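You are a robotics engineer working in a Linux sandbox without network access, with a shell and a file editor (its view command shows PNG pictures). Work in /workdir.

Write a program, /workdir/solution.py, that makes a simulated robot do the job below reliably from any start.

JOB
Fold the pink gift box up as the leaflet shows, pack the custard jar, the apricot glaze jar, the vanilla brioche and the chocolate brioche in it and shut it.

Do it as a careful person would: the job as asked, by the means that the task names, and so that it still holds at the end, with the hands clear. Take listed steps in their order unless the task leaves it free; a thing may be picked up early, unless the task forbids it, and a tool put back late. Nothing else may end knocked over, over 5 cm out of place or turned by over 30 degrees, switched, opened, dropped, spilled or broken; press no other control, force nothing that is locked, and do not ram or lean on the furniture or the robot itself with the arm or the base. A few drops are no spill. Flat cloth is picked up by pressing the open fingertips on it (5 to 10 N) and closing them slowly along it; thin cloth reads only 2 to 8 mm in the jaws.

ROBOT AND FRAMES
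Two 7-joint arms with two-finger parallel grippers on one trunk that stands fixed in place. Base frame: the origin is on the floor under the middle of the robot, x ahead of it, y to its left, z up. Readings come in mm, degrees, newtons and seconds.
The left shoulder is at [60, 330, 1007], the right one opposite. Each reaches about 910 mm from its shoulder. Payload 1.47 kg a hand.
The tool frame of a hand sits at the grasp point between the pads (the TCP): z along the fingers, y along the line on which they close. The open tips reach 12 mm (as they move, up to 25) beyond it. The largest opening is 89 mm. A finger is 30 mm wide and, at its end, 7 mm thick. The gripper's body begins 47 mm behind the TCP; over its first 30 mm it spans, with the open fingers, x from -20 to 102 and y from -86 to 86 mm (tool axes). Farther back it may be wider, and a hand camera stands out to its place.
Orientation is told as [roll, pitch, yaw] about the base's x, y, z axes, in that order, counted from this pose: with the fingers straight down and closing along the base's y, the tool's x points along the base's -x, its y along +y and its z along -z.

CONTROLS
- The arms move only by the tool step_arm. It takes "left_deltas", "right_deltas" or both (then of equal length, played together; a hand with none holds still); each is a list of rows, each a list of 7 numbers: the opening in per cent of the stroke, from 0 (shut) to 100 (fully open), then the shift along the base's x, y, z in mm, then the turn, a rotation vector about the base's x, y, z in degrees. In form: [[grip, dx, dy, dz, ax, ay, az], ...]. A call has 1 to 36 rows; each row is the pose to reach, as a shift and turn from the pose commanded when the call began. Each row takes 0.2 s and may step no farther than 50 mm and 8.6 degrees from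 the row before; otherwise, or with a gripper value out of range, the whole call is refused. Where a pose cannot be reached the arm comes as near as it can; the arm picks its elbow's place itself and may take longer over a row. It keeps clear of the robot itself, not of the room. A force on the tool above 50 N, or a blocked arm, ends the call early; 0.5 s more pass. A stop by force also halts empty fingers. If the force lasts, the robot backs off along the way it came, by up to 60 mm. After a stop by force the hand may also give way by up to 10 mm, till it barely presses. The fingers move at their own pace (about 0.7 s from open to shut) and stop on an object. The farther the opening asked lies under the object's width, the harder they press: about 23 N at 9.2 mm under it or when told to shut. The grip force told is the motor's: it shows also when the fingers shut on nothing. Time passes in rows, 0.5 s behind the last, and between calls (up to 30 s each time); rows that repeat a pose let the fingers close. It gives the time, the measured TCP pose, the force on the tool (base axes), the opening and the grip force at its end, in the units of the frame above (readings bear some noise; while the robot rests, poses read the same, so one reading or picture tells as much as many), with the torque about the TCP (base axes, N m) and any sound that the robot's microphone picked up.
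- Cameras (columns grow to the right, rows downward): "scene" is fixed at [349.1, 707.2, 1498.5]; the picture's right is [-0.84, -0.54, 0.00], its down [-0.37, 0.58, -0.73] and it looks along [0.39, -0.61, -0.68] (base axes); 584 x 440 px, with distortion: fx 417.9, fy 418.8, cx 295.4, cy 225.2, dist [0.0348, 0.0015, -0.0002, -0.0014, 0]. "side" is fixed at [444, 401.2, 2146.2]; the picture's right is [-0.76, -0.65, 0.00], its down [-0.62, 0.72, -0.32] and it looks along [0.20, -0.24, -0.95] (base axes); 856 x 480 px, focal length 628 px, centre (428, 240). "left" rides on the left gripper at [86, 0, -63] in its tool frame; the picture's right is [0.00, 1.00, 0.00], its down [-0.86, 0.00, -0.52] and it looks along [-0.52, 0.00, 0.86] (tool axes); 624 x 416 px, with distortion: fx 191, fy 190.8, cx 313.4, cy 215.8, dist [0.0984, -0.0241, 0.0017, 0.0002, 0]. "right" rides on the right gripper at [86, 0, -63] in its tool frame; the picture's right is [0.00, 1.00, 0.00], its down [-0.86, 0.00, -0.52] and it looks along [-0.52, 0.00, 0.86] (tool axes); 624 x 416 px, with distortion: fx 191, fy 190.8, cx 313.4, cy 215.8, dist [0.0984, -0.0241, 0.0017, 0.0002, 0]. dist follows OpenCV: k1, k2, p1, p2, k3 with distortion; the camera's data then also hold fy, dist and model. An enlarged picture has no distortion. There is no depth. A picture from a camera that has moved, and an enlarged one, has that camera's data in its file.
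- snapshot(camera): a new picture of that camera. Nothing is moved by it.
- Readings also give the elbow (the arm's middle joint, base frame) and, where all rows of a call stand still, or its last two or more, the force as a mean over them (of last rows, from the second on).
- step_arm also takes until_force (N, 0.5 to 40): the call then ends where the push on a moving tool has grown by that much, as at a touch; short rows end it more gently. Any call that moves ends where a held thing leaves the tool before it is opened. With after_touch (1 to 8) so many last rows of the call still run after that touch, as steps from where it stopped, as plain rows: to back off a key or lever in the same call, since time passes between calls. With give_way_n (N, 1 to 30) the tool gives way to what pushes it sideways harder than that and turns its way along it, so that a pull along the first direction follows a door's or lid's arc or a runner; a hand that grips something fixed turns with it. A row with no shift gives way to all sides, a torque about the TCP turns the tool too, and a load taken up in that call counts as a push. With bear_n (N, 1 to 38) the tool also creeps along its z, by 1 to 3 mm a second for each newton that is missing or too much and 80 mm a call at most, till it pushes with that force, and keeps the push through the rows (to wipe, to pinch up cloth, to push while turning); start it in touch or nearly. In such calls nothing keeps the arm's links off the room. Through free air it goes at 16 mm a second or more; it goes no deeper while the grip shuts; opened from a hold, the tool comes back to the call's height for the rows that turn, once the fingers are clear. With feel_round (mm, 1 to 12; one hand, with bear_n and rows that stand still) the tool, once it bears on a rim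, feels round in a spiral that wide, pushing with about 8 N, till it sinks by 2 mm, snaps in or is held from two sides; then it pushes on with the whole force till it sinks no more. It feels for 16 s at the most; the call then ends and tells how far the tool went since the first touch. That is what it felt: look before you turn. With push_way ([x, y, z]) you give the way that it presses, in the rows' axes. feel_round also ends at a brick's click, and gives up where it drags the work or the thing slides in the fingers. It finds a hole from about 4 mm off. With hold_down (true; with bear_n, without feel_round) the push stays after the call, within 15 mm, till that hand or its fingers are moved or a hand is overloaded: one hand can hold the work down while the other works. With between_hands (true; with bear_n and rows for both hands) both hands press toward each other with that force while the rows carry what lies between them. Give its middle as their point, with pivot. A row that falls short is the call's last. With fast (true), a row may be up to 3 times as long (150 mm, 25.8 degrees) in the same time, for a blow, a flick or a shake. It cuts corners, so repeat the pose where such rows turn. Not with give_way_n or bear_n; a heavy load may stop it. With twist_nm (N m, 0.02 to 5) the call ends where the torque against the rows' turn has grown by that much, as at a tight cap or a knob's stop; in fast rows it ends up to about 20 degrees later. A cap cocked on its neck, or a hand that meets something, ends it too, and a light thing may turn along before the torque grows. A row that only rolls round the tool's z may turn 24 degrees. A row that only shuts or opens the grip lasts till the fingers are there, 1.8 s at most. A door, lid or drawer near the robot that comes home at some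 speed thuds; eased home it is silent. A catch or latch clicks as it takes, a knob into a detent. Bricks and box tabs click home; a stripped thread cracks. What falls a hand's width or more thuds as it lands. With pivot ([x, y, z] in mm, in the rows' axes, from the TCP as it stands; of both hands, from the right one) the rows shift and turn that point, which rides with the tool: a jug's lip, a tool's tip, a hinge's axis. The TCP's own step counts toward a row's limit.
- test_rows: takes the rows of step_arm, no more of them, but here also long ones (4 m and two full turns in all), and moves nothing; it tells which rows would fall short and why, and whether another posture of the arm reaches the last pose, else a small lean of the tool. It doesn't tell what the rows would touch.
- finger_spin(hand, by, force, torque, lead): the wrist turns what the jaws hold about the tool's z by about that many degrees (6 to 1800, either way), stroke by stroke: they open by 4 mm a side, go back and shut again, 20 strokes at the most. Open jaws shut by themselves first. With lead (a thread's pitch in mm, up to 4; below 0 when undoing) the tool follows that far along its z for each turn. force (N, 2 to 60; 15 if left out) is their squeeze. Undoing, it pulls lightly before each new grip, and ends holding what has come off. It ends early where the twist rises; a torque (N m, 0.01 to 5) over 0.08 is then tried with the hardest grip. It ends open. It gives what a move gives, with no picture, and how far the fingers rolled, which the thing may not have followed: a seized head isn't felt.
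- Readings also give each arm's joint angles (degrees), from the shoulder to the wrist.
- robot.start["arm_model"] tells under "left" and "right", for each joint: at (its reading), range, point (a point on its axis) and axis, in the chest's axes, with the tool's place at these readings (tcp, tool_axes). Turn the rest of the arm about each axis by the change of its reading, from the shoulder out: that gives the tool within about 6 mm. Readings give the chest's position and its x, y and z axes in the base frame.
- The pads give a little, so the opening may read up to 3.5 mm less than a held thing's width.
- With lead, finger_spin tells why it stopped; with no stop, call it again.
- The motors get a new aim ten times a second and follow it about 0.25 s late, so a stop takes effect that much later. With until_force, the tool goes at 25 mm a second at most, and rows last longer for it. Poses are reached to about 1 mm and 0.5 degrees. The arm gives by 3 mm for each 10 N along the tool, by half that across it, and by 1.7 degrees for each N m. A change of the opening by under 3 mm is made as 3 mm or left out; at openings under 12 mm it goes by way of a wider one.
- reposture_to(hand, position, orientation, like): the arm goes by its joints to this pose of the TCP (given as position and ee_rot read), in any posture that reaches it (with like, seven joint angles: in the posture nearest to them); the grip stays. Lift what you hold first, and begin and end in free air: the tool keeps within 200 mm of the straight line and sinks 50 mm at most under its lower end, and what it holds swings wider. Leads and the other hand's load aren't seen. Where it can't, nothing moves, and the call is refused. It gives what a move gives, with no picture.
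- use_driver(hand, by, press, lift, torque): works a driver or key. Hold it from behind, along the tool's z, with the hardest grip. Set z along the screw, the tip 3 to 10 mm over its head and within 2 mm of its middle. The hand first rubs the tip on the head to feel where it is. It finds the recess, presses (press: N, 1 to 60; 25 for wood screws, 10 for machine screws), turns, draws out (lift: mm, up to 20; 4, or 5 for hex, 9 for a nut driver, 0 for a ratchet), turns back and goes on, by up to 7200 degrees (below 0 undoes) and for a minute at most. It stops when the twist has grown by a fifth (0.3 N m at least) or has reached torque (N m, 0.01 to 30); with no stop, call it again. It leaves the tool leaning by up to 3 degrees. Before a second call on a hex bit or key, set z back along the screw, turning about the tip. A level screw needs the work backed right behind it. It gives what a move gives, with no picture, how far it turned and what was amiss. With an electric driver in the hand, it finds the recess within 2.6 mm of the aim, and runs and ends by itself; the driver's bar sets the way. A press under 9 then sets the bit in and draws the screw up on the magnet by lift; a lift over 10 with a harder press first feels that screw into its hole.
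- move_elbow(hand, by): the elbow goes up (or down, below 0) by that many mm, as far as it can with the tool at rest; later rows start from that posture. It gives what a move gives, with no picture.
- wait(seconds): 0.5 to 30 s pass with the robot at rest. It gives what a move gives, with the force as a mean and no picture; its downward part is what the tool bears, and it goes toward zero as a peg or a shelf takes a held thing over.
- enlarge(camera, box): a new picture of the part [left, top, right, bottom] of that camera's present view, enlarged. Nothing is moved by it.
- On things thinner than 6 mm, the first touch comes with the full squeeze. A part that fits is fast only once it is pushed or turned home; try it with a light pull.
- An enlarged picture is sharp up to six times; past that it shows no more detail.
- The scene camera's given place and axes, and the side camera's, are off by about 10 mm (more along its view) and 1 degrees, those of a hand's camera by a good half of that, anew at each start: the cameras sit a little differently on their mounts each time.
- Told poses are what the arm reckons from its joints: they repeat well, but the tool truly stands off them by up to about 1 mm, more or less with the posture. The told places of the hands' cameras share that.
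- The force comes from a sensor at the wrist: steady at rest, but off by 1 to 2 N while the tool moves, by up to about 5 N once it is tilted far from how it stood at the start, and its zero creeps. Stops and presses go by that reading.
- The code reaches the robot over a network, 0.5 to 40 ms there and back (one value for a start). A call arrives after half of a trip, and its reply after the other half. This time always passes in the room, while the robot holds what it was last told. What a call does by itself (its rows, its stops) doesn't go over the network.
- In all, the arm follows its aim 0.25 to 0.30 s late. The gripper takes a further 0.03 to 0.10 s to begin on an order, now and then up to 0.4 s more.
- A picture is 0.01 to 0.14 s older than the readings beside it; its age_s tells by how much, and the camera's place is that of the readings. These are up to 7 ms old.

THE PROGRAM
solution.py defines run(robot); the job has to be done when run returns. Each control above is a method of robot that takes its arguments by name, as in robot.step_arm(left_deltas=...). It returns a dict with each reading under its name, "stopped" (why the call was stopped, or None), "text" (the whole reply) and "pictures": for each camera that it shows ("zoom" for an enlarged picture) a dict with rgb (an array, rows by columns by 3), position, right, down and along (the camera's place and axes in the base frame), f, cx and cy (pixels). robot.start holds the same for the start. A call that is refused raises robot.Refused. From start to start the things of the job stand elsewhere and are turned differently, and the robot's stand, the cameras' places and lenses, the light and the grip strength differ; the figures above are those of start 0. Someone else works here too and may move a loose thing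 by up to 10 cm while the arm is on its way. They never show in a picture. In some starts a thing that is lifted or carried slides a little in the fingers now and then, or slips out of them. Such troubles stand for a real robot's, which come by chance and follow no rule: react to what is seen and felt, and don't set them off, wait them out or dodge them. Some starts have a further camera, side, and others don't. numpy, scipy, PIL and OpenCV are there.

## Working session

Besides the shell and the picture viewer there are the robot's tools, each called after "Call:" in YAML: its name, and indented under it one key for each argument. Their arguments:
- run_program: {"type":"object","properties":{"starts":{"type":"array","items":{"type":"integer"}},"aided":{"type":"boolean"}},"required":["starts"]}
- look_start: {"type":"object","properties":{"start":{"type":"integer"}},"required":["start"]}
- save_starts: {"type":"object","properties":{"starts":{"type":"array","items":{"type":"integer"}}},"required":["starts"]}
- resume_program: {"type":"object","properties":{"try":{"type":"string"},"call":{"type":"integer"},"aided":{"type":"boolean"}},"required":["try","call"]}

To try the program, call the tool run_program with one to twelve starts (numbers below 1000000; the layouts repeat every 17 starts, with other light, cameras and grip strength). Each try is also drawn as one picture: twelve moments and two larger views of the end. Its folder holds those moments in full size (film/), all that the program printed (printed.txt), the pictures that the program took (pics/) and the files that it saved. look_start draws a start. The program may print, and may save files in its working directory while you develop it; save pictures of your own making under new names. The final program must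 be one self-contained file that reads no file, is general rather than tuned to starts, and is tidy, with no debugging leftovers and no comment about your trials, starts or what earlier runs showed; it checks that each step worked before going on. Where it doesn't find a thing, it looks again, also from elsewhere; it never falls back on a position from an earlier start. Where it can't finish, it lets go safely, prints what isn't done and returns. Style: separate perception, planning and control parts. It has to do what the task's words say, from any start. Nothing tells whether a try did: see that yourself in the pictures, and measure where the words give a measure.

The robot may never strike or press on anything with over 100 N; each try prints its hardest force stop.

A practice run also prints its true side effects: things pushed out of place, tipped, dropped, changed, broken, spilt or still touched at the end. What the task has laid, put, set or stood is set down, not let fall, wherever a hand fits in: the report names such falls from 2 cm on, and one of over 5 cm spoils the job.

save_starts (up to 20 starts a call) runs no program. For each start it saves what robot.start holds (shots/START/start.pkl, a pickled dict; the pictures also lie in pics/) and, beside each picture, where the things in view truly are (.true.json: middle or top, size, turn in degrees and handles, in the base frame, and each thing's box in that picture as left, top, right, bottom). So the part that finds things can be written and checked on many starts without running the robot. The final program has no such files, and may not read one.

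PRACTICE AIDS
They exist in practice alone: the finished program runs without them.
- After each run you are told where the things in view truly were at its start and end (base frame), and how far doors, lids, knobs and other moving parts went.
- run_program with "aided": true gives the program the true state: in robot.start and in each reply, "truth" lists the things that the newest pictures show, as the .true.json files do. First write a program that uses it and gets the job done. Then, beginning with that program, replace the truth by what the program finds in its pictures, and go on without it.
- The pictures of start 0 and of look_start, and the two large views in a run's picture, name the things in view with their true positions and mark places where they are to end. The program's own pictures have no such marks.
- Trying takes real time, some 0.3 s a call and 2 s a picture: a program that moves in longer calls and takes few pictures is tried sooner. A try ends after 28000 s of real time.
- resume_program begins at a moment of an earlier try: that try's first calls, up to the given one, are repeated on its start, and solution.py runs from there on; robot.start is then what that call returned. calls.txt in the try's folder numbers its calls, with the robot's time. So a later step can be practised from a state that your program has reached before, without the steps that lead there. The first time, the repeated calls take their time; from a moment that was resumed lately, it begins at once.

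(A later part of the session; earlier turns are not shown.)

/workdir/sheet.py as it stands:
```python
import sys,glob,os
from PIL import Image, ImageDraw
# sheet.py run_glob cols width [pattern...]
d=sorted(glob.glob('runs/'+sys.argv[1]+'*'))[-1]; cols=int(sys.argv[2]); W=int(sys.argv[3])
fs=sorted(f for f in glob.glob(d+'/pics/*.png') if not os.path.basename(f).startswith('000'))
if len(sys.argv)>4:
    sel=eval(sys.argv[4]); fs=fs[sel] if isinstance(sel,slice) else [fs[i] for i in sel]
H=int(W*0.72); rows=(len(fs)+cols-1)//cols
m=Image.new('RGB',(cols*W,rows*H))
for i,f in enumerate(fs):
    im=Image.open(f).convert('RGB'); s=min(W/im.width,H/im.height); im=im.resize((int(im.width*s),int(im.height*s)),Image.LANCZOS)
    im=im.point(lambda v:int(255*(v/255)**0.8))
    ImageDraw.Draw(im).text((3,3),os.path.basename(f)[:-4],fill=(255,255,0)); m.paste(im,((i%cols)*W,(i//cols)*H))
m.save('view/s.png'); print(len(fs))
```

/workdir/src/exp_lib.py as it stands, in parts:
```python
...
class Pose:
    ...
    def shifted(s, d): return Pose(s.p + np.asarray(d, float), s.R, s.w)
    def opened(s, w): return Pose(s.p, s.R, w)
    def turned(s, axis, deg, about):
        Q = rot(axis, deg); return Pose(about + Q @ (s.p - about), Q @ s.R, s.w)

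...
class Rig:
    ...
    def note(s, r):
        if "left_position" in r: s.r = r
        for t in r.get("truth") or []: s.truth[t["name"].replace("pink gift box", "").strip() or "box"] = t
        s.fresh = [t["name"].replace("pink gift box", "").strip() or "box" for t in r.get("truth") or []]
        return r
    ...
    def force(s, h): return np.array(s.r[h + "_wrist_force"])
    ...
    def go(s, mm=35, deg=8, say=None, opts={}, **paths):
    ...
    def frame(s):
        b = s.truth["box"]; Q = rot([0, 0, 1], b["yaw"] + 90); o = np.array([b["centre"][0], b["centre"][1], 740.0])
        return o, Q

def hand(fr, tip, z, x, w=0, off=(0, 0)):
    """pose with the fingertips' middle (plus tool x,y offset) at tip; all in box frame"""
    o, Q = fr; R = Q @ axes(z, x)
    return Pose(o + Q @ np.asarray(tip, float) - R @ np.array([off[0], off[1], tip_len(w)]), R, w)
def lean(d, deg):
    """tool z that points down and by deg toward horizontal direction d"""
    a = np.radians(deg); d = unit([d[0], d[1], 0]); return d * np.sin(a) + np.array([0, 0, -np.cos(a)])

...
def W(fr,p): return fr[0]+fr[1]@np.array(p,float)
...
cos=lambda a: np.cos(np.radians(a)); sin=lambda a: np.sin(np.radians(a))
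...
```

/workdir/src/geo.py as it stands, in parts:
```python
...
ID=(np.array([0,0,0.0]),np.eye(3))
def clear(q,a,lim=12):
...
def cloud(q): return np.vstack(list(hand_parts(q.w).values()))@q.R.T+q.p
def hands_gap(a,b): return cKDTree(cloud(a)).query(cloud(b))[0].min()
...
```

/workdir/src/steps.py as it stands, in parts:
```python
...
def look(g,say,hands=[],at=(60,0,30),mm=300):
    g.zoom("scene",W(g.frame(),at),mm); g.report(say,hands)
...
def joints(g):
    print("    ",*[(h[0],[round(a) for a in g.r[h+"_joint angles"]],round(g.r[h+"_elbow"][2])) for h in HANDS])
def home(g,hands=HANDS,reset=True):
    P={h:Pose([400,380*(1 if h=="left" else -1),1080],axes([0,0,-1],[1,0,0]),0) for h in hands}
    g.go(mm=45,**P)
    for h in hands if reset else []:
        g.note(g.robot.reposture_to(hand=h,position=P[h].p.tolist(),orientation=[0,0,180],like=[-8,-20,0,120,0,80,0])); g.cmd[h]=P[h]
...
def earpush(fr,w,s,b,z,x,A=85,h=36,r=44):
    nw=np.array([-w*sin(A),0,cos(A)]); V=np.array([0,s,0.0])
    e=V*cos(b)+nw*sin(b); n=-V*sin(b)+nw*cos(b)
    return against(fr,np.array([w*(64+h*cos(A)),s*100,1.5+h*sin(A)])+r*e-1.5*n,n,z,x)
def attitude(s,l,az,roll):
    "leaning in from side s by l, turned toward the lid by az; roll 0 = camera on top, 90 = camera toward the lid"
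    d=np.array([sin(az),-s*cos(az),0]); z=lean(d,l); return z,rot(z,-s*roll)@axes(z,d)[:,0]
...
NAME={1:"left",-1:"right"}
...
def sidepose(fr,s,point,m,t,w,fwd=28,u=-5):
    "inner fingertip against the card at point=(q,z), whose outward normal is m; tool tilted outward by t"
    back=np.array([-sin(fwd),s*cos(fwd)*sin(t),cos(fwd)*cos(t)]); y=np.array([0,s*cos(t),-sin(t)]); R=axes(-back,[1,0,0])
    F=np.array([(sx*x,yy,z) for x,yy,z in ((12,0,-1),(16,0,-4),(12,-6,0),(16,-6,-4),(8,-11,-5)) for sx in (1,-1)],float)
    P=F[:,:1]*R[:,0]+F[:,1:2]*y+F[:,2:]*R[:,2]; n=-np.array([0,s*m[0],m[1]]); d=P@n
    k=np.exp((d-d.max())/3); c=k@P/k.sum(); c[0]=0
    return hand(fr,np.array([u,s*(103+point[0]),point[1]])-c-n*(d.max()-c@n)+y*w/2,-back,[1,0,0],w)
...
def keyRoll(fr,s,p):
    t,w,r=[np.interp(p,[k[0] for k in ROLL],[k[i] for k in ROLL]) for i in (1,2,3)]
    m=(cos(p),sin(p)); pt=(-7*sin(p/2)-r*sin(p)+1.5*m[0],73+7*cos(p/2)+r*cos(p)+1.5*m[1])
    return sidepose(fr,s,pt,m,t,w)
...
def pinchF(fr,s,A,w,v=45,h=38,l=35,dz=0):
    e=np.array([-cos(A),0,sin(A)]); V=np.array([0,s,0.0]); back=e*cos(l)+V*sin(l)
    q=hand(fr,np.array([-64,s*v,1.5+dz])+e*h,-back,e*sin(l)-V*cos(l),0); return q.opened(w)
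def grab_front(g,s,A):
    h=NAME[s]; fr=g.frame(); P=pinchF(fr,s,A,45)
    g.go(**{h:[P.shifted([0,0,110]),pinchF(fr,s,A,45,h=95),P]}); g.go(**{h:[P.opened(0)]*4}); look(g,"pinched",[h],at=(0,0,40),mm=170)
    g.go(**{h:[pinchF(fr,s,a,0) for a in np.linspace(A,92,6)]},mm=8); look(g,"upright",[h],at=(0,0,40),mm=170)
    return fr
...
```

Call:
resume_program:
  try: "022_start0"
  call: 145
  aided: true

```text
start 0: the program ran to its end; ended at 487 s after 35 calls; force stops 0; side effects: giftbox front is still touched; giftbox left inner is still touched; picture: runs/024_start0/film.png
truly, at the start (base frame, mm): pink gift box middle [562.0, 131.0, 741.0], turned -84.0 degrees; custard jar middle [673.0, -223.0, 774.0], turned -175.0 degrees; pink gift box inside top [566.0, 132.0, 743.0], turned -84.0 degrees; apricot glaze jar middle [771.0, -304.0, 774.0], turned -175.0 degrees; vanilla brioche middle [762.0, -215.0, 774.0], turned 5.0 degrees; chocolate brioche middle [681.0, -313.0, 774.0], turned 5.0 degrees; pink gift box front wall middle [463.0, 121.0, 741.0], turned to 0.0 degrees (shut 90.0, open 0.0); pink gift box right front ear middle [477.0, -7.0, 741.0], turned to 0.0 degrees (shut 90.0, open 0.0); pink gift box left front ear middle [451.0, 249.0, 741.0], turned to -0.0 degrees (shut 90.0, open 0.0); pink gift box right outer wall middle [576.0, -7.0, 741.0], turned to 0.0 degrees (shut 90.0, open 0.0); pink gift box left outer wall middle [548.0, 270.0, 741.0], turned to 0.0 degrees (shut 90.0, open 0.0); pink gift box right wall top middle [580.0, -46.0, 741.0], turned to 0.0 degrees (shut 90.0, open 0.0); pink gift box back wall middle [661.0, 141.0, 741.0], turned to -0.0 degrees (shut 90.0, open 0.0); pink gift box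 left wall top middle [544.0, 308.0, 741.0], turned to 0.0 degrees (shut 90.0, open 0.0); pink gift box right inner wall middle [584.0, -84.0, 741.0], turned to 0.0 degrees (shut 90.0, open 0.0); pink gift box right back ear middle [673.0, 13.0, 741.0], turned to 0.0 degrees (shut 90.0, open 0.0)
truly, at the end (base frame, mm): pink gift box middle [537.0, 190.0, 742.0], turned -90.0 degrees; custard jar middle [673.0, -223.0, 774.0], turned -175.0 degrees; pink gift box inside top [541.0, 190.0, 743.0], turned -90.0 degrees; apricot glaze jar middle [771.0, -304.0, 774.0], turned -175.0 degrees; vanilla brioche middle [762.0, -215.0, 774.0], turned 5.0 degrees; chocolate brioche middle [681.0, -313.0, 774.0], turned 5.0 degrees; pink gift box front wall middle [474.0, 190.0, 777.0], turned to 91.2 degrees (shut 90.0, open 0.0); pink gift box right front ear middle [473.0, 62.0, 776.0], turned to -1.2 degrees (shut 90.0, open 0.0); pink gift box left inner wall middle [538.0, 313.0, 826.0], turned to 62.0 degrees (shut 90.0, open 0.0); pink gift box left front ear middle [504.0, 291.0, 775.0], turned to 88.1 degrees (shut 90.0, open 0.0); pink gift box left wall top middle [538.0, 339.0, 800.0], turned to 25.9 degrees (shut 90.0, open 0.0); pink gift box right outer wall middle [537.0, 51.0, 742.0], turned to 0.6 degrees (shut 90.0, open 0.0); pink gift box left outer wall middle [538.0, 316.0, 769.0], turned to 51.0 degrees (shut 90.0, open 0.0); pink gift box left back ear middle [584.0, 294.0, 782.0], turned to 81.6 degrees (shut 90.0, open 0.0); pink gift box right wall top middle [536.0, 12.0, 742.0], turned to 1.2 degrees (shut 90.0, open 0.0); pink gift box back wall middle [611.0, 190.0, 776.0], turned to 74.4 degrees (shut 90.0, open 0.0)
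truly, parts that move: pink gift box front wall turns from 90 (shut) to 0 (open) degrees: 0 at the start, 0 to 91.7 on the way, 91.2 at the end; pink gift box right front ear turns from 90 (shut) to 0 (open) degrees: 0 at the start, -1.3 to 0 on the way, -1.2 at the end; pink gift box left front ear turns from 90 (shut) to 0 (open) degrees: -0 at the start, -0 to 90 on the way, 88.1 at the end; pink gift box right outer wall turns from 90 (shut) to 0 (open) degrees: 0 at the start, 0 to 2.2 on the way, 0.6 at the end; pink gift box left outer wall turns from 90 (shut) to 0 (open) degrees: 0 at the start, 0 to 90.4 on the way, 51 at the end; pink gift box right wall top turns from 90 (shut) to 0 (open) degrees: 0 at the start, 0 to 2 on the way, 1.2 at the end; pink gift box back wall turns from 90 (shut) to 0 (open) degrees: -0 at the start, -0 to 74.6 on the way, 74.4 at the end; pink gift box left wall top turns from 90 (shut) to 0 (open) degrees: 0 at the start, 0 to 51 on the way, 25.9 at the end
go #4 lF(-0.2,0.1,-0.1) rF(0.1,0.2,-0.7) | 534,163,742 y-93 t0 BW=75 FW=68 LBE=82 LFE=86 LLW=7 lid=-7 RBE=-18
pinched #8 lF(-0.1,-0.1,0.0) rF(0.1,-0.3,2.7) e(-4.1,0.8,-6.6) w2.8 g20.0 | 528,163,742 y-94 t0 BW=74 FW=68 LBE=81 LFE=86 RBE=-18
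upright #10 lF(-0.2,0.1,0.0) rF(-0.5,-1.7,3.8) e(-4.4,0.6,-6.1) w2.8 g19.9 | 531,163,742 y-93 t0 BW=74 FW=91 LFE=86 lid=-7 RBE=-17
     ('l', [-52, 15, 20, 113, 23, 83, -142], 1278) ('r', [39, 48, -12, 87, -117, -43, 79], 1165)
moved #12 lF(-0.1,-0.1,0.0) rF(-0.6,-1.2,2.9) e(-4.3,0.4,-6.5) w3.1 g20.1 | 537,189,742 y-91 t0 BW=72 FW=92 LBE=81 LFE=86 RBE=-15
tilted #15 lF(-3.0,-1.7,11.9) e(1.4,-1.0,3.9) rF(0.2,0.4,1.0) | 536,186,754 y-90 t5 BW=73 FW=92 LFE=86 RBE=-15 ROW=2 RWT=2
     ('l', [-44, 42, 10, 106, 49, 71, -62], 1190) ('r', [41, 54, -14, 75, -118, -48, 83], 1136)
under #18 lF(-0.9,5.1,9.0) e(2.3,4.9,3.5) rF(-0.6,-1.1,5.8) | 538,190,742 y-90 t0 BW=73 FW=92 LBE=81 LFE=86 LIW=5 LOW=9 LWT=5
lift50 #20 lF(-0.2,1.2,-0.5) rF(-0.4,-1.0,5.6) | 538,190,741 y-91 t0 BW=73 FW=91 LBE=81 LFE=88 LIW=6 LOW=44 LWT=7
lift90 #22 lF(-0.3,0.9,0.1) rF(-0.2,-1.0,5.5) | 538,190,742 y-91 t0 FW=91 LBE=88 LFE=89 LIW=6 LLW=7 LOW=86 LWT=7
roll60 #24 lF(0.4,1.7,1.3) w61.2 g0.4 rF(-0.4,-1.2,6.2) | 538,190,742 y-91 t0 FW=91 LBE=96 LFE=90 LIW=13 LLW=7 LOW=90 LWT=45
roll90 #26 lF(0.2,1.5,3.5) e(0.8,-0.2,1.5) w55.6 g0.5 rF(-0.2,-0.2,5.6) | 538,190,741 y-91 t0 BW=73 FW=91 LBE=98 LFE=90 LIW=37 LLW=7 LOW=90 LWT=51
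roll120 #28 lF(0.4,-0.1,5.0) e(1.2,-1.3,3.0) w48.6 g2.3 rF(-0.2,-0.7,6.0) | 538,190,741 y-91 t0 BW=73 FW=91 LBE=92 LFE=90 LIW=85 LLW=7 LOW=90 LWT=32
roll150 #30 lF(-9.1,-3.3,30.2) e(1.5,-4.3,12.3) w42.3 g22.1 rF(0.7,0.1,5.0) | 538,190,741 y-91 t0 BW=73 FW=91 LBE=89 LFE=90 LIW=106 LLW=7 LOW=89 LWT=22
squeeze #32 lF(-8.8,-3.4,28.4) e(1.5,-4.3,12.0) w42.0 g20.9 rF(0.5,0.2,5.3) | 538,190,741 y-91 t0 BW=74 FW=91 LBE=89 LFE=90 LIW=107 LLW=7 LOW=89 LWT=22
open #34 lF(0.5,3.9,0.4) e(2.3,-3.4,14.6) w39.2 g19.4 rF(-0.9,-2.2,6.9) | 538,190,742 y-91 t0 BW=74 FW=91 LBE=89 LFE=90 LIW=108 LLW=7 LOW=90 LWT=21
     ('l', [27, 9, -9, 147, 56, -6, -39], 1288) ('r', [41, 54, -14, 75, -118, -48, 83], 1136)
   ! stopped in row 3 (left hand): the held thing left the tool; the commanded pose is now the measured one
up #36 lF(-0.1,-0.2,0.6) rF(-0.4,-0.2,0.2) | 537,190,742 y-90 t0 BW=74 FW=91 LBE=82 LFE=88 LIW=62 LOW=51 LWT=26
```

```bash
cd /workdir; sed -n '144,152p' runs/024_start0/calls.txt | cut -c1-150; grep -h "FW=\|BW=" runs/022_start0/printed.txt | cut -c1-200 | head -20
cat >> src/steps.py <<'E'
def fold_ears(g,s,fr,A,top=142,hold=5):
    h=NAME[s]
    for w,att,b0 in ((1,(55,0,90),-40),(-1,(55,0,90),-20)):
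        K=lambda b:earpush(fr,w,s,b,*attitude(s,*att),A=A[w]); arc=lambda a,b:[K(x) for x in np.linspace(a,b,int(abs(b-a)/8)+2)]
        out=fr[1]@np.array([0,s*50,0.0])
        g.go(**{h:[K(b0).shifted(out+[0,0,80]),K(b0).shifted(out),K(b0)]})
        for a,b in ((b0,70),(70,top)): g.go(**{h:arc(a,b)},mm=12); look(g,f"ear{b}",[h],at=(0,s*100,40),mm=130)
        g.note(g.robot.wait(seconds=hold))
        g.go(**{h:arc(top,60)+[K(60).shifted(out+[0,0,40])]},mm=12); look(g,"back",[h],at=(0,s*100,40),mm=130)
def earpinch(fr,s,u,z,w,l=32): return hand(fr,[u,s*100,z],lean([1,0],l),[1,0,0],0).opened(w)
def grab_ears(g,s,fr):
    h=NAME[s]; L=lambda say:look(g,say,[h],at=(0,s*100,40),mm=130)
    g.go(**{h:[earpinch(fr,s,-40,130,45),earpinch(fr,s,11,44,45)]}); g.go(**{h:[g.cmd[h].opened(0)]*4}); L("ears pinched")
    g.go(**{h:earpinch(fr,s,8,34,0)},mm=3); L("half")
    g.go(**{h:earpinch(fr,s,5,24,0)},mm=3); L("slid")
def keyLift(fr,s,a):
    r=np.interp(a,[10,90],[127,120]); m=(sin(a),-cos(a))
    return sidepose(fr,s,(r*cos(a)+1.5*m[0],1.5+r*sin(a)+1.5*m[1]),m,np.interp(a,[10,50],[53,62]),0,fwd=np.interp(a,[10,80],[10,30]))
def side_wall(g,s,fr,press=0):
    h,o=NAME[s],NAME[-s]; L=lambda say:look(g,say,[h],at=(0,s*110,50),mm=120)
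    H=g.cmd[o]; T=H.turned(fr[1][:,0],10*s,W(fr,[0,-s*103,0])).shifted([0,0,3])
    S=keyLift(fr,s,10); out=fr[1]@np.array([0,s*45,0.0])
    g.go(**{h:[S.shifted(out+[0,0,120]),S.shifted(out)]}); g.go(**{o:T},deg=3); L("tilted")
    g.go(**{h:S},mm=15); g.go(**{o:[H,H.shifted([0,0,-press])]},deg=3); joints(g); L("under")
    for a,b in ((10,50),(50,90)): g.go(**{h:[keyLift(fr,s,x) for x in np.arange(a,b+1,5)]},mm=15); L(f"lift{b}")
    for a,b in ((0,90),(90,120),(120,150),(150,170),(170,180)):
        g.go(**{h:[keyRoll(fr,s,x) for x in np.arange(a,b+1,5)]},mm=8); L(f"roll{b}")
        if np.linalg.norm(g.force(h))>20: break
    g.go(**{h:[g.cmd[h].opened(4)]*3}); L("squeeze")
    g.go(**{h:[g.cmd[h].opened(30)]*3}); L("open"); joints(g)
    g.go(**{h:g.cmd[h].shifted([-40,0,90])}); L("up")
E
cat > /tmp/e.py <<'E'
def run(robot):
    g = Rig(robot); g.cams={"scene":g.note(robot.snapshot(camera="scene"))["pictures"]["scene"]}
    home(g); look(g,"go")
    grab_front(g,1,68); joints(g)
    to=(np.array([540,190,740.0]),np.eye(3))
    g.go(left=pinchF(to,1,91,0),mm=10,deg=2); g.go(left=pinchF(to,1,91,0,dz=-5),mm=10,deg=2); look(g,"moved",["left"])
    fold_ears(g,-1,to,{1:78,-1:91}); joints(g)
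    grab_ears(g,-1,to); joints(g)
    g.go(left=[g.cmd["left"].opened(40)]*3); g.go(left=pinchF(to,1,91,40,h=130)); look(g,"let go")
    side_wall(g,1,to)
E
cat src/exp_lib.py src/steps.py /tmp/e.py > solution.py
cd src; python - <<'E'
from geo import *
exec(open('steps.py').read())
a=dict(FW=91,BW=76,LFE=86,LBE=82,lid=-6,RFE=82,RBE=82)
H=pinchF(ID,1,91,0)
for u,z,w,bw in ((-40,130,45,76),(11,44,45,76),(5,24,3,92)):
    q=earpinch(ID,-1,u,z,w); print(clear(q,dict(a,BW=bw,RFE=90,RBE=90)),round(hands_gap(q,H)))
H=q
for x in (10,20,40,90):
    q=keyLift(ID,1,x); print(x,clear(q,dict(a,LOW=x,BW=92)),round(cloud(q)[:,2].min()),round(hands_gap(q,H)))
for p in (0,60,120,180):
    q=keyRoll(ID,1,p); print(p,clear(q,dict(a,BW=92,LOW=90,LWT=p/2,LIW=p/2,LFE=90,LBE=90)),round(hands_gap(q,H)))
for b in (-20,30,90,142):
    q=earpush(ID,-1,-1,b,*attitude(-1,55,0,90),A=91); print(b,clear(q,dict(a,RFE=b)))
E
```

```text
144 440.8 s wait
145 445.1 s step_arm
146 445.1 s snapshot
147 446.5 s step_arm
148 446.5 s enlarge
149 451.0 s step_arm
150 453.6 s step_arm
151 455.4 s step_arm
152 455.4 s enlarge
dragged #12 lF(0.1,-0.2,0.2) rF(-0.2,0.0,0.1) | 519,183,742 y-87 t0 BW=76 FW=80 LBE=-20 LLW=7 lid=-6
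ear45 #18 lF(0.4,1.0,-0.8) rF(-2.2,-2.1,9.3) | 520,184,741 y-87 t0 BW=90 FW=80 LBE=44 LLW=7 RBE=-20
ear100 #20 lF(-0.0,1.6,-0.1) rF(-2.1,-2.0,9.4) | 520,184,741 y-87 t0 BW=90 FW=80 LBE=101 LLW=7
ear142 #22 lF(-0.7,0.6,0.6) rF(-2.3,-2.0,9.6) | 520,184,741 y-87 t0 BW=77 FW=80 LBE=139 LLW=7 RBE=-20
back #25 lF(-0.3,0.2,-0.2) rF(-2.2,-2.0,9.6) | 520,184,741 y-87 t0 BW=76 FW=80 LBE=82 LLW=7 RBE=-19
ear45 #28 lF(-1.8,2.3,-0.5) rF(0.8,-1.0,8.2) | 525,184,741 y-90 t0 BW=76 FW=94 LBE=82 LFE=26 RBE=-19
ear100 #30 lF(-0.8,5.7,-0.8) e(1.2,4.4,0.9) rF(1.1,-4.7,10.1) | 537,169,742 y-96 t0 BW=75 FW=92 LBE=82 LFE=68 RBE=-18
ear142 #32 lF(0.4,1.3,0.0) rF(0.0,-4.6,10.3) | 535,163,741 y-93 t0 BW=75 FW=69 LBE=82 LFE=147 RBE=-18
back #35 lF(-0.4,-0.1,0.0) rF(0.3,-4.0,9.9) | 535,163,741 y-93 t0 BW=75 FW=68 LBE=82 LFE=86 RBE=-18
 49
 46
f+/RFE:-0 f+/RBE:0 f-/RFE:0 f-/RBE:-0 link/RFE:6 body/FW:10 body/RFE:4 cam/lid:10 cam/RLW:10 55
10 f+/LIW:-1 f-/LIW:2 3 282
20 f+/LIW:-1 f-/LIW:6 link/LIW:10 24 271
40 f+/LIW:-0 f-/LIW:10 link/LIW:8 57 244
90 f+/LIW:-1 f-/LIW:1 100 150
0 f+/LIW:-1 f-/LIW:1 150
60 f+/LIW:-1 f-/LFE:5 f-/LOW:2 f-/LWT:10 106
120 f+/LIW:-1 f-/LFE:4 f-/LBE:8 f-/LOW:1 f-/LWT:4 f-/LIW:10 75
180 f+/LFE:4 f+/LBE:4 f+/LOW:7 f+/LWT:0 f+/LIW:-0 f-/LFE:3 f-/LBE:3 f-/LOW:-0 f-/LWT:0 f-/LIW:7 link/LFE:9 link/LOW:6 link/LWT:6 link/LIW:6 90
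-20 f+/RFE:2 f-/RFE:2
30 f+/RFE:0 f-/RFE:-1
90 f+/RFE:3 f-/RFE:-0
142 f+/RFE:1 f-/RFE:-1 cam/RLW:-1
```

```bash
cd /workdir; sed -i 's/(-1,(55,0,90),-20)):/(-1,(55,15,90),-20)):/' src/steps.py; cat src/exp_lib.py src/steps.py /tmp/e.py > solution.py
cd src; python - <<'E'
from geo import *
exec(open('steps.py').read())
a=dict(FW=91,BW=76,LFE=86,LBE=82,lid=-6,RFE=82,RBE=82,RLW=7)
for b in (-20,30,90,120,142):
    q=earpush(ID,-1,-1,b,*attitude(-1,55,15,90),A=91); print(b,clear(q,dict(a,RFE=b)))
E
```

```text
-20 f+/RFE:1 f-/RFE:1
30 f+/RFE:0 f-/RFE:-1
90 f+/RFE:2 f+/RBE:7 f-/RFE:-1 f-/RBE:6
120 f+/RFE:1 f+/RBE:12 f-/RFE:-1
142 f+/RFE:1 f-/RFE:-1 link/RFE:11
```

Call:
resume_program:
  try: "024_start0"
  call: 148
  aided: true

```text
start 0: the program ran to its end; ended at 541 s after 63 calls; force stops 0; side effects: giftbox right front ear is still touched; giftbox right back ear is still touched; picture: runs/025_start0/film.png
truly, at the start (base frame, mm): pink gift box middle [562.0, 131.0, 741.0], turned -84.0 degrees; custard jar middle [673.0, -223.0, 774.0], turned -175.0 degrees; pink gift box inside top [566.0, 132.0, 743.0], turned -84.0 degrees; apricot glaze jar middle [771.0, -304.0, 774.0], turned -175.0 degrees; vanilla brioche middle [762.0, -215.0, 774.0], turned 5.0 degrees; chocolate brioche middle [681.0, -313.0, 774.0], turned 5.0 degrees; pink gift box front wall middle [463.0, 121.0, 741.0], turned to 0.0 degrees (shut 90.0, open 0.0); pink gift box right front ear middle [477.0, -7.0, 741.0], turned to 0.0 degrees (shut 90.0, open 0.0); pink gift box left front ear middle [451.0, 249.0, 741.0], turned to -0.0 degrees (shut 90.0, open 0.0); pink gift box right outer wall middle [576.0, -7.0, 741.0], turned to 0.0 degrees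 (shut 90.0, open 0.0); pink gift box left outer wall middle [548.0, 270.0, 741.0], turned to 0.0 degrees (shut 90.0, open 0.0); pink gift box right wall top middle [580.0, -46.0, 741.0], turned to 0.0 degrees (shut 90.0, open 0.0); pink gift box back wall middle [661.0, 141.0, 741.0], turned to -0.0 degrees (shut 90.0, open 0.0); pink gift box left wall top middle [544.0, 308.0, 741.0], turned to 0.0 degrees (shut 90.0, open 0.0); pink gift box right inner wall middle [584.0, -84.0, 741.0], turned to 0.0 degrees (shut 90.0, open 0.0); pink gift box right back ear middle [673.0, 13.0, 741.0], turned to 0.0 degrees (shut 90.0, open 0.0)
truly, at the end (base frame, mm): pink gift box middle [542.0, 193.0, 742.0], turned -89.0 degrees; custard jar middle [673.0, -223.0, 774.0], turned -175.0 degrees; pink gift box inside top [546.0, 193.0, 743.0], turned -89.0 degrees; apricot glaze jar middle [771.0, -304.0, 774.0], turned -175.0 degrees; vanilla brioche middle [762.0, -215.0, 774.0], turned 5.0 degrees; chocolate brioche middle [681.0, -313.0, 774.0], turned 5.0 degrees; pink gift box right front ear middle [509.0, 92.0, 775.0], turned to 89.6 degrees (shut 90.0, open 0.0); pink gift box right back ear middle [585.0, 93.0, 780.0], turned to 89.3 degrees (shut 90.0, open 0.0); pink gift box right outer wall middle [544.0, 54.0, 742.0], turned to 0.5 degrees (shut 90.0, open 0.0); pink gift box left inner wall middle [540.0, 314.0, 824.0], turned to 62.2 degrees (shut 90.0, open 0.0); pink gift box right wall top middle [545.0, 15.0, 742.0], turned to 0.0 degrees (shut 90.0, open 0.0); pink gift box front wall middle [479.0, 192.0, 777.0], turned to 91.9 degrees (shut 90.0, open 0.0); pink gift box left front ear middle [506.0, 293.0, 775.0], turned to 88.4 degrees (shut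 90.0, open 0.0); pink gift box left wall top middle [539.0, 342.0, 800.0], turned to 31.0 degrees (shut 90.0, open 0.0); pink gift box right inner wall middle [545.0, -23.0, 742.0], turned to -0.0 degrees (shut 90.0, open 0.0); pink gift box back wall middle [612.0, 194.0, 777.0], turned to 80.2 degrees (shut 90.0, open 0.0)
truly, parts that move: pink gift box front wall turns from 90 (shut) to 0 (open) degrees: 0 at the start, 0 to 92.1 on the way, 91.9 at the end; pink gift box right front ear turns from 90 (shut) to 0 (open) degrees: 0 at the start, -1.3 to 144.9 on the way, 89.6 at the end; pink gift box left front ear turns from 90 (shut) to 0 (open) degrees: -0 at the start, -0 to 95.9 on the way, 88.4 at the end; pink gift box right outer wall turns from 90 (shut) to 0 (open) degrees: 0 at the start, 0 to 8.8 on the way, 0.5 at the end; pink gift box left outer wall turns from 90 (shut) to 0 (open) degrees: 0 at the start, 0 to 90.5 on the way, 89.3 at the end; pink gift box right wall top turns from 90 (shut) to 0 (open) degrees: 0 at the start, 0 to 0 on the way, 0 at the end; pink gift box back wall turns from 90 (shut) to 0 (open) degrees: -0 at the start, -0 to 80.2 on the way, 80.2 at the end; pink gift box left wall top turns from 90 (shut) to 0 (open) degrees: 0 at the start, 0 to 62.8 on the way, 31 at the end
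 542,191,742 y-89 t0 BW=72 FW=91 LBE=81 LFE=86 RBE=81 RFE=145
back #30 lF(-2.0,-0.8,11.1) rF(-0.2,0.2,-0.3) | 542,191,742 y-89 t0 FW=91 LBE=81 LFE=86 RBE=81 RFE=84
     ('l', [43, 20, -48, 133, 63, 59, -140], 1270) ('r', [4, 21, 24, 129, 103, 32, -54], 1264)
ears pinched #33 lF(-1.3,-1.4,11.1) rF(0.3,0.5,0.2) w3.1 g20.6 | 542,191,742 y-89 t0 BW=71 FW=91 LBE=81 LFE=86 RBE=88 RFE=88
half #35 lF(0.2,-1.1,10.2) rF(-0.7,-0.8,12.7) e(2.6,2.1,9.9) w3.1 g20.2 | 542,191,741 y-89 t0 BW=71 FW=91 LBE=81 LFE=86 RBE=90 RFE=91
slid #37 lF(2.5,-1.3,8.9) rF(-0.9,-2.3,20.5) e(5.1,2.9,16.1) w3.1 g20.3 | 542,191,741 y-89 t0 BW=74 FW=92 LBE=81 LFE=86 RBE=92 RFE=92
     ('l', [43, 21, -48, 132, 63, 60, -139], 1269) ('r', [86, 44, -43, 110, 7, 14, 50], 1190)
let go #40 lF(-0.2,-0.1,0.5) rF(-0.6,-1.5,18.8) | 542,191,741 y-89 t0 BW=75 FW=92 LBE=81 LFE=86 RBE=92 RFE=92
tilted #43 lF(-0.3,-0.2,0.3) rF(0.6,-0.8,13.4) | 542,190,757 y-89 t9 BW=76 FW=92 RBE=91 RFE=92 ROW=9
     ('l', [6, 50, -47, 107, 77, 94, -74], 1167) ('r', [86, 45, -43, 110, 8, 14, 50], 1188)
under #46 lF(-0.4,0.1,-0.6) rF(-0.6,-1.7,16.7) | 542,191,742 y-89 t0 BW=76 FW=92 LIW=5 LOW=9 LWT=6 RBE=91 RFE=91
lift50 #48 lF(-0.4,0.7,-0.1) rF(-0.5,-1.8,16.0) | 543,191,743 y-90 t1 BW=77 FW=92 LFE=88 LIW=7 LOW=43 LWT=8 RBE=91 RFE=91
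lift90 #50 lF(0.1,0.8,0.0) rF(0.2,-0.7,15.1) | 543,191,742 y-90 t0 FW=92 LBE=89 LFE=90 LIW=6 LOW=86 LWT=6 RBE=91 RFE=91
roll90 #52 lF(-0.7,0.9,2.7) w55.6 g0.2 rF(0.1,-0.7,14.7) | 543,191,741 y-90 t0 FW=92 LBE=98 LFE=90 LIW=24 LOW=90 LWT=63 RBE=91 RFE=91
roll120 #54 lF(0.8,0.5,4.4) e(0.1,-0.1,1.7) rF(-1.2,-1.2,15.9) | 543,191,741 y-90 t0 FW=91 LBE=95 LFE=96 LIW=66 LOW=90 LWT=52 RBE=91 RFE=91
roll150 #56 lF(-1.8,0.6,15.8) e(0.1,-0.2,5.8) w34.3 g7.3 rF(-1.0,-1.1,15.1) | 543,191,741 y-90 t0 FW=91 LBE=92 LFE=96 LIW=100 LOW=90 LWT=42 RBE=91 RFE=91
roll170 #58 lF(-6.1,-3.6,22.7) e(0.2,-3.5,8.1) w29.0 g18.8 rF(-0.8,-0.9,14.2) | 543,191,741 y-90 t0 FW=91 LBE=89 LFE=90 LIW=110 LOW=89 LWT=40 RBE=91 RFE=91
squeeze #60 lF(-3.5,-2.4,18.5) e(-0.0,-1.9,6.1) w25.5 g20.9 rF(-1.4,-0.9,13.3) | 543,191,741 y-90 t0 FW=91 LBE=90 LFE=90 LIW=113 LOW=90 LWT=43 RBE=91 RFE=91
open #62 lF(-0.1,-3.0,1.6) e(0.2,-3.0,6.1) w30.8 g1.9 rF(-2.1,-1.2,13.5) | 543,191,741 y-90 t0 FW=91 LBE=89 LFE=90 LIW=108 LOW=89 LWT=43 RBE=91 RFE=91
     ('l', [60, 18, -42, 140, 92, 2, -69], 1275) ('r', [86, 45, -43, 110, 8, 14, 51], 1187)
up #64 lF(-0.2,-0.2,0.2) rF(-0.8,0.1,11.4) | 542,193,742 y-89 t0 BW=80 FW=92 LFE=88 LIW=62 LWT=31 RBE=89 RFE=90
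```

```bash
cd /workdir; grep -n "" runs/025_start0/calls.txt | sed -n '174,184p' | cut -c1-100; head -12 runs/025_start0/printed.txt | cut -c1-200
cat > /tmp/e.py <<'E'
def run(robot):
    g = Rig(robot); g.cams={"scene":g.note(robot.snapshot(camera="scene"))["pictures"]["scene"]}
    to=(np.array([540,190,740.0]),np.eye(3)); g.cmd["left"]=pinchF(to,1,91,0,dz=-5)
    g.go(left=[g.cmd["left"].opened(40)]*3); g.go(left=pinchF(to,1,91,40,h=130)); look(g,"let go")
    fr=g.frame(); L=lambda say:look(g,say,["left"],at=(0,0,40),mm=170)
    def T(z,w):
        return hand(fr,[0,103,z],lean([0,-1],0),[0,1,0],w)
    g.go(left=[T(150,88),T(85,88)]); joints(g)
    g.go(left=T(68,88),mm=3); L("press")
    for z,w in ((67,76),(66,64),(64,54)):
        g.go(left=[T(z,w)]*2); L(f"w{w}")
    g.go(right=[earpinch(fr,-1,-40,130,45),earpinch(fr,-1,7,28,45)]); g.go(right=[g.cmd["right"].opened(0)]*4); L("pinched")
    g.go(left=T(90,54)); g.go(left=T(150,54)); g.go(right=g.cmd["right"].shifted([0,0,-3])); L("left up")
    side_wall(g,1,fr)
E
cat src/exp_lib.py src/steps.py /tmp/e.py > solution.py
cd src; python - <<'E'
from geo import *
exec(open('steps.py').read())
a=dict(FW=90,BW=90,LFE=86,LBE=82,lid=-6,RFE=90,RBE=90,RLW=7,LLW=7)
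for z,w,A in ((85,88,70),(75,88,70),(69,54,90)):
    q=hand(ID,[0,103,z],lean([0,-1],0),[0,1,0],w); print(clear(q,dict(a,FW=A,BW=A)),hands_gap(q,earpinch(ID,-1,7,28,45)))
E
```

```text
174:174 493.3 s enlarge
175:175 498.8 s wait
176:176 503.0 s step_arm
177:177 503.0 s enlarge
178:178 505.8 s step_arm
179:179 507.5 s step_arm
180:180 507.5 s enlarge
181:181 508.9 s step_arm
182:182 508.9 s enlarge
183:183 510.2 s step_arm
184:184 510.2 s enlarge
go #6 lF(0.2,-0.1,0.5) rF(-0.2,-0.0,0.0) | 534,163,742 y-93 t0 BW=75 FW=68 LBE=82 LFE=86 LLW=7 lid=-7
pinched #9 lF(-0.1,-0.2,0.6) w2.8 g20.5 rF(-0.0,0.1,0.0) | 534,163,742 y-93 t0 BW=75 FW=68 LBE=82 LFE=86 LLW=7 lid=-7
upright #11 lF(-0.3,-0.1,0.5) w2.8 g20.3 rF(-0.2,-0.0,0.1) | 534,164,742 y-93 t0 BW=74 FW=92 LBE=82 LFE=86 LLW=7 lid=-7
     ('l', [44, 20, -46, 132, 61, 59, -138], 1270) ('r', [-7, -26, -1, 123, 0, 83, -8], 1293)
moved #14 lF(-4.2,-0.8,13.0) e(1.1,-0.1,5.1) w3.1 g19.9 rF(-0.1,0.1,0.2) | 540,190,742 y-90 t0 BW=73 FW=92 LBE=82 LFE=86 LLW=7 lid=-7
ear70 #17 lF(-3.7,-0.9,12.3) rF(0.6,-0.9,-0.9) | 541,190,742 y-90 t0 FW=92 LBE=81 LFE=86 RBE=69
ear142 #19 lF(-3.4,-1.1,11.7) rF(-0.7,-0.8,0.2) | 541,190,741 y-90 t0 BW=74 FW=92 LBE=81 LFE=86 RBE=140
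back #22 lF(-3.0,-0.5,11.4) rF(-0.1,0.3,-0.7) | 541,190,742 y-90 t0 FW=91 LBE=81 LFE=86 RBE=81
ear70 #25 lF(-2.0,-1.1,11.2) rF(-0.3,-0.9,-0.1) | 543,191,742 y-89 t0 FW=91 LBE=81 LFE=86 RBE=81 RFE=65
ear142 #27 lF(-2.1,-0.9,11.1) rF(0.5,-0.5,-0.4) | 542,191,742 y-89 t0 BW=72 FW=91 LBE=81 LFE=86 RBE=81 RFE=145
back #30 lF(-2.0,-0.8,11.1) rF(-0.2,0.2,-0.3) | 542,191,742 y-89 t0 FW=91 LBE=81 LFE=86 RBE=81 RFE=84
     ('l', [43, 20, -48, 133, 63, 59, -140], 1270) ('r', [4, 21, 24, 129, 103, 32, -54], 1264)
f+/LBE:10 f-/LFE:9 101.42466386301115
f+/LBE:-0 f-/LFE:-0 97.12004821148568
f+/LBE:0 f-/LFE:0 link/lid:5 link/LLW:2 98.55138629367758
```

Call:
resume_program:
  try: "025_start0"
  call: 177
  aided: true

```text
start 0: the program ran to its end; ended at 554 s after 47 calls; force stops 0; side effects: giftbox right front ear is still touched; giftbox right back ear is still touched; picture: runs/026_start0/film.png
truly, at the start (base frame, mm): pink gift box middle [562.0, 131.0, 741.0], turned -84.0 degrees; custard jar middle [673.0, -223.0, 774.0], turned -175.0 degrees; pink gift box inside top [566.0, 132.0, 743.0], turned -84.0 degrees; apricot glaze jar middle [771.0, -304.0, 774.0], turned -175.0 degrees; vanilla brioche middle [762.0, -215.0, 774.0], turned 5.0 degrees; chocolate brioche middle [681.0, -313.0, 774.0], turned 5.0 degrees; pink gift box front wall middle [463.0, 121.0, 741.0], turned to 0.0 degrees (shut 90.0, open 0.0); pink gift box right front ear middle [477.0, -7.0, 741.0], turned to 0.0 degrees (shut 90.0, open 0.0); pink gift box left front ear middle [451.0, 249.0, 741.0], turned to -0.0 degrees (shut 90.0, open 0.0); pink gift box right outer wall middle [576.0, -7.0, 741.0], turned to 0.0 degrees (shut 90.0, open 0.0); pink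 gift box left outer wall middle [548.0, 270.0, 741.0], turned to 0.0 degrees (shut 90.0, open 0.0); pink gift box right wall top middle [580.0, -46.0, 741.0], turned to 0.0 degrees (shut 90.0, open 0.0); pink gift box back wall middle [661.0, 141.0, 741.0], turned to -0.0 degrees (shut 90.0, open 0.0); pink gift box left wall top middle [544.0, 308.0, 741.0], turned to 0.0 degrees (shut 90.0, open 0.0); pink gift box right inner wall middle [584.0, -84.0, 741.0], turned to 0.0 degrees (shut 90.0, open 0.0); pink gift box right back ear middle [673.0, 13.0, 741.0], turned to 0.0 degrees (shut 90.0, open 0.0)
truly, at the end (base frame, mm): pink gift box middle [544.0, 191.0, 742.0], turned -90.0 degrees; custard jar middle [673.0, -223.0, 774.0], turned -175.0 degrees; pink gift box inside top [548.0, 191.0, 743.0], turned -90.0 degrees; apricot glaze jar middle [771.0, -304.0, 774.0], turned -175.0 degrees; vanilla brioche middle [762.0, -215.0, 774.0], turned 5.0 degrees; chocolate brioche middle [681.0, -313.0, 774.0], turned 5.0 degrees; pink gift box right front ear middle [510.0, 91.0, 775.0], turned to 90.0 degrees (shut 90.0, open 0.0); pink gift box right back ear middle [581.0, 92.0, 777.0], turned to 89.9 degrees (shut 90.0, open 0.0); pink gift box right outer wall middle [544.0, 52.0, 742.0], turned to 0.5 degrees (shut 90.0, open 0.0); pink gift box left inner wall middle [544.0, 309.0, 820.0], turned to 60.7 degrees (shut 90.0, open 0.0); pink gift box right wall top middle [544.0, 13.0, 742.0], turned to 0.1 degrees (shut 90.0, open 0.0); pink gift box left front ear middle [509.0, 292.0, 775.0], turned to 87.9 degrees (shut 90.0, open 0.0); pink gift box left wall top middle [543.0, 340.0, 800.0], turned to 39.4 degrees (shut 90.0, open 0.0); pink gift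 box front wall middle [480.0, 191.0, 777.0], turned to 91.1 degrees (shut 90.0, open 0.0); pink gift box right lid wing middle [625.0, 73.0, 874.0], turned to 0.0 degrees (shut 90.0, open 0.0); pink gift box back wall middle [610.0, 192.0, 777.0], turned to 86.6 degrees (shut 90.0, open 0.0)
truly, parts that move: pink gift box front wall turns from 90 (shut) to 0 (open) degrees: 0 at the start, 0 to 92.1 on the way, 91.1 at the end; pink gift box right front ear turns from 90 (shut) to 0 (open) degrees: 0 at the start, -1.3 to 144.9 on the way, 90 at the end; pink gift box left front ear turns from 90 (shut) to 0 (open) degrees: -0 at the start, -0 to 89.8 on the way, 87.9 at the end; pink gift box right outer wall turns from 90 (shut) to 0 (open) degrees: 0 at the start, 0 to 8.8 on the way, 0.5 at the end; pink gift box left outer wall turns from 90 (shut) to 0 (open) degrees: 0 at the start, 0 to 90.2 on the way, 89 at the end; pink gift box right wall top turns from 90 (shut) to 0 (open) degrees: 0 at the start, 0 to 0.1 on the way, 0.1 at the end; pink gift box back wall turns from 90 (shut) to 0 (open) degrees: -0 at the start, -0 to 87 on the way, 86.6 at the end; pink gift box left wall top turns from 90 (shut) to 0 (open) degrees: 0 at the start, 0 to 69.5 on the way, 39.4 at the end
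32, -54], 1263)
press #9 lF(-0.1,-1.2,5.0) e(1.2,0.3,2.8) w86.8 g1.2 rF(-0.2,0.1,-0.4) | 543,191,741 y-90 t0 BW=79 LBE=82 LFE=86 LLW=7 RFE=84
w76 #11 lF(0.0,-0.1,4.6) e(0.5,0.3,2.1) w77.7 g0.8 rF(-0.2,0.1,-0.5) | 543,191,741 y-90 t0 BW=82 LBE=82 LFE=87 LLW=7 RFE=84
w64 #13 lF(-0.5,0.6,4.7) e(1.0,0.0,2.6) w64.8 g0.2 rF(-0.3,0.0,-0.4) | 543,191,741 y-90 t0 BW=85 LBE=82 LFE=87 LLW=7 RFE=84
w54 #15 lF(-2.7,-0.1,7.7) e(0.2,-0.1,3.3) rF(-0.3,0.1,-0.5) | 543,191,741 y-90 t0 FW=92 LBE=82 LFE=87 LLW=6 RFE=84
pinched #18 lF(-1.7,-0.1,7.3) e(0.6,0.0,3.3) rF(-0.5,-0.9,0.5) | 544,191,741 y-90 t0 FW=92 LBE=82 LFE=87 LLW=6 RBE=90 RFE=90
left up #22 lF(-0.1,-0.4,0.5) w52.8 g0.2 rF(-1.2,-1.1,4.5) | 544,192,741 y-90 t0 BW=87 FW=92 LLW=6 lid=-8 RBE=90 RFE=90
tilted #25 lF(-0.4,-0.2,0.2) rF(-0.3,0.7,0.3) | 543,190,758 y-90 t9 BW=87 FW=92 RBE=90 RFE=90 ROW=9
     ('l', [-3, 45, -36, 107, 71, 87, -72], 1184) ('r', [84, 46, -42, 109, 8, 15, 50], 1184)
under #28 lF(-0.4,0.1,-0.4) rF(0.0,-0.7,4.8) | 544,191,742 y-90 t0 BW=87 FW=92 LIW=5 LOW=9 LWT=5 RBE=90 RFE=90
lift50 #30 lF(-0.2,0.9,-0.3) rF(-0.2,-0.8,4.6) | 544,192,743 y-90 t1 FW=92 LFE=88 LIW=8 LOW=42 LWT=9 RBE=90 RFE=90
lift90 #32 lF(0.1,0.8,0.3) rF(-0.1,-0.4,4.8) | 544,192,742 y-90 t0 LBE=89 LFE=90 LIW=6 LLW=6 LOW=86 LWT=6 RBE=90 RFE=90
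roll90 #34 lF(0.1,0.6,2.9) rF(0.5,0.2,4.1) | 544,191,741 y-90 t0 LBE=90 LFE=90 LIW=19 LLW=6 LOW=90 LWT=68 RBE=90 RFE=90
roll120 #36 lF(0.3,-0.4,2.7) w49.3 g0.3 rF(0.0,-0.5,5.3) | 544,191,741 y-90 t0 FW=91 LBE=90 LFE=90 LIW=48 LOW=90 LWT=69 RBE=90 RFE=90
roll150 #38 lF(0.7,-0.5,2.5) rF(0.3,-0.3,5.0) | 544,191,741 y-90 t0 FW=91 LBE=90 LFE=90 LIW=80 LOW=90 LWT=70 RBE=90 RFE=90
roll170 #40 lF(-0.3,0.2,3.1) w17.8 g1.7 rF(-0.1,-0.6,5.3) | 544,191,741 y-90 t0 FW=91 LBE=90 LFE=90 LIW=99 LOW=90 LWT=69 RBE=90 RFE=90
   ! stopped in row 3 (left hand): the held thing left the tool; the commanded pose is now the measured one
roll180 #42 lF(0.2,0.0,1.5) w10.8 g2.1 rF(0.1,-0.4,0.9) | 543,191,741 y-90 t0 FW=91 LBE=90 LFE=90 LIW=110 LOW=90 LWT=69 RBE=90 RFE=90
squeeze #44 lF(0.2,0.5,0.7) w9.1 g15.6 rF(0.0,-1.2,0.2) | 544,191,742 y-90 t0 FW=91 LBE=90 LFE=90 LIW=111 LOW=90 LWT=69 RBE=90 RFE=90
open #46 lF(0.3,-2.0,0.4) rF(-0.7,1.7,0.1) | 544,193,742 y-90 t0 FW=91 LBE=90 LFE=90 LIW=101 LOW=89 LWT=63 RBE=89 RFE=89
     ('l', [39, 16, -20, 138, 92, -4, -73], 1274) ('r', [84, 46, -42, 109, 8, 15, 50], 1184)
up #48 lF(-0.2,0.0,0.5) rF(0.3,0.3,0.3) | 544,191,742 y-90 t0 BW=87 FW=91 LFE=88 LIW=61 LWT=39 RBE=90 RFE=90
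```

```bash
cd /workdir; tail -8 runs/026_start0/calls.txt
python sheet.py 026_start0 3 500 "[4,5,10,13,14,15]"
cat > /tmp/e.py <<'E'
def run(robot):
    g = Rig(robot); g.cams={"scene":g.note(robot.snapshot(camera="scene"))["pictures"]["scene"]}
    g.cmd["left"].w=4; g.cmd["right"].w=0
    L=lambda say:look(g,say,["left"],at=(0,110,50),mm=90)
    for i in range(4):
        r=g.go(left=g.cmd["left"].shifted([0,0,-5]),mm=2); L(f"down{i}")
    g.go(left=g.cmd["left"].shifted([0,0,12]),mm=2); L("up")
    g.go(left=[g.cmd["left"].opened(30)]*3); L("open")
E
cat src/exp_lib.py src/steps.py /tmp/e.py > solution.py
```

```text
217 550.2 s step_arm
218 550.2 s enlarge
219 551.6 s step_arm
220 551.6 s enlarge
221 552.9 s step_arm
222 552.9 s enlarge
223 554.5 s step_arm
224 554.5 s enlarge
6
```

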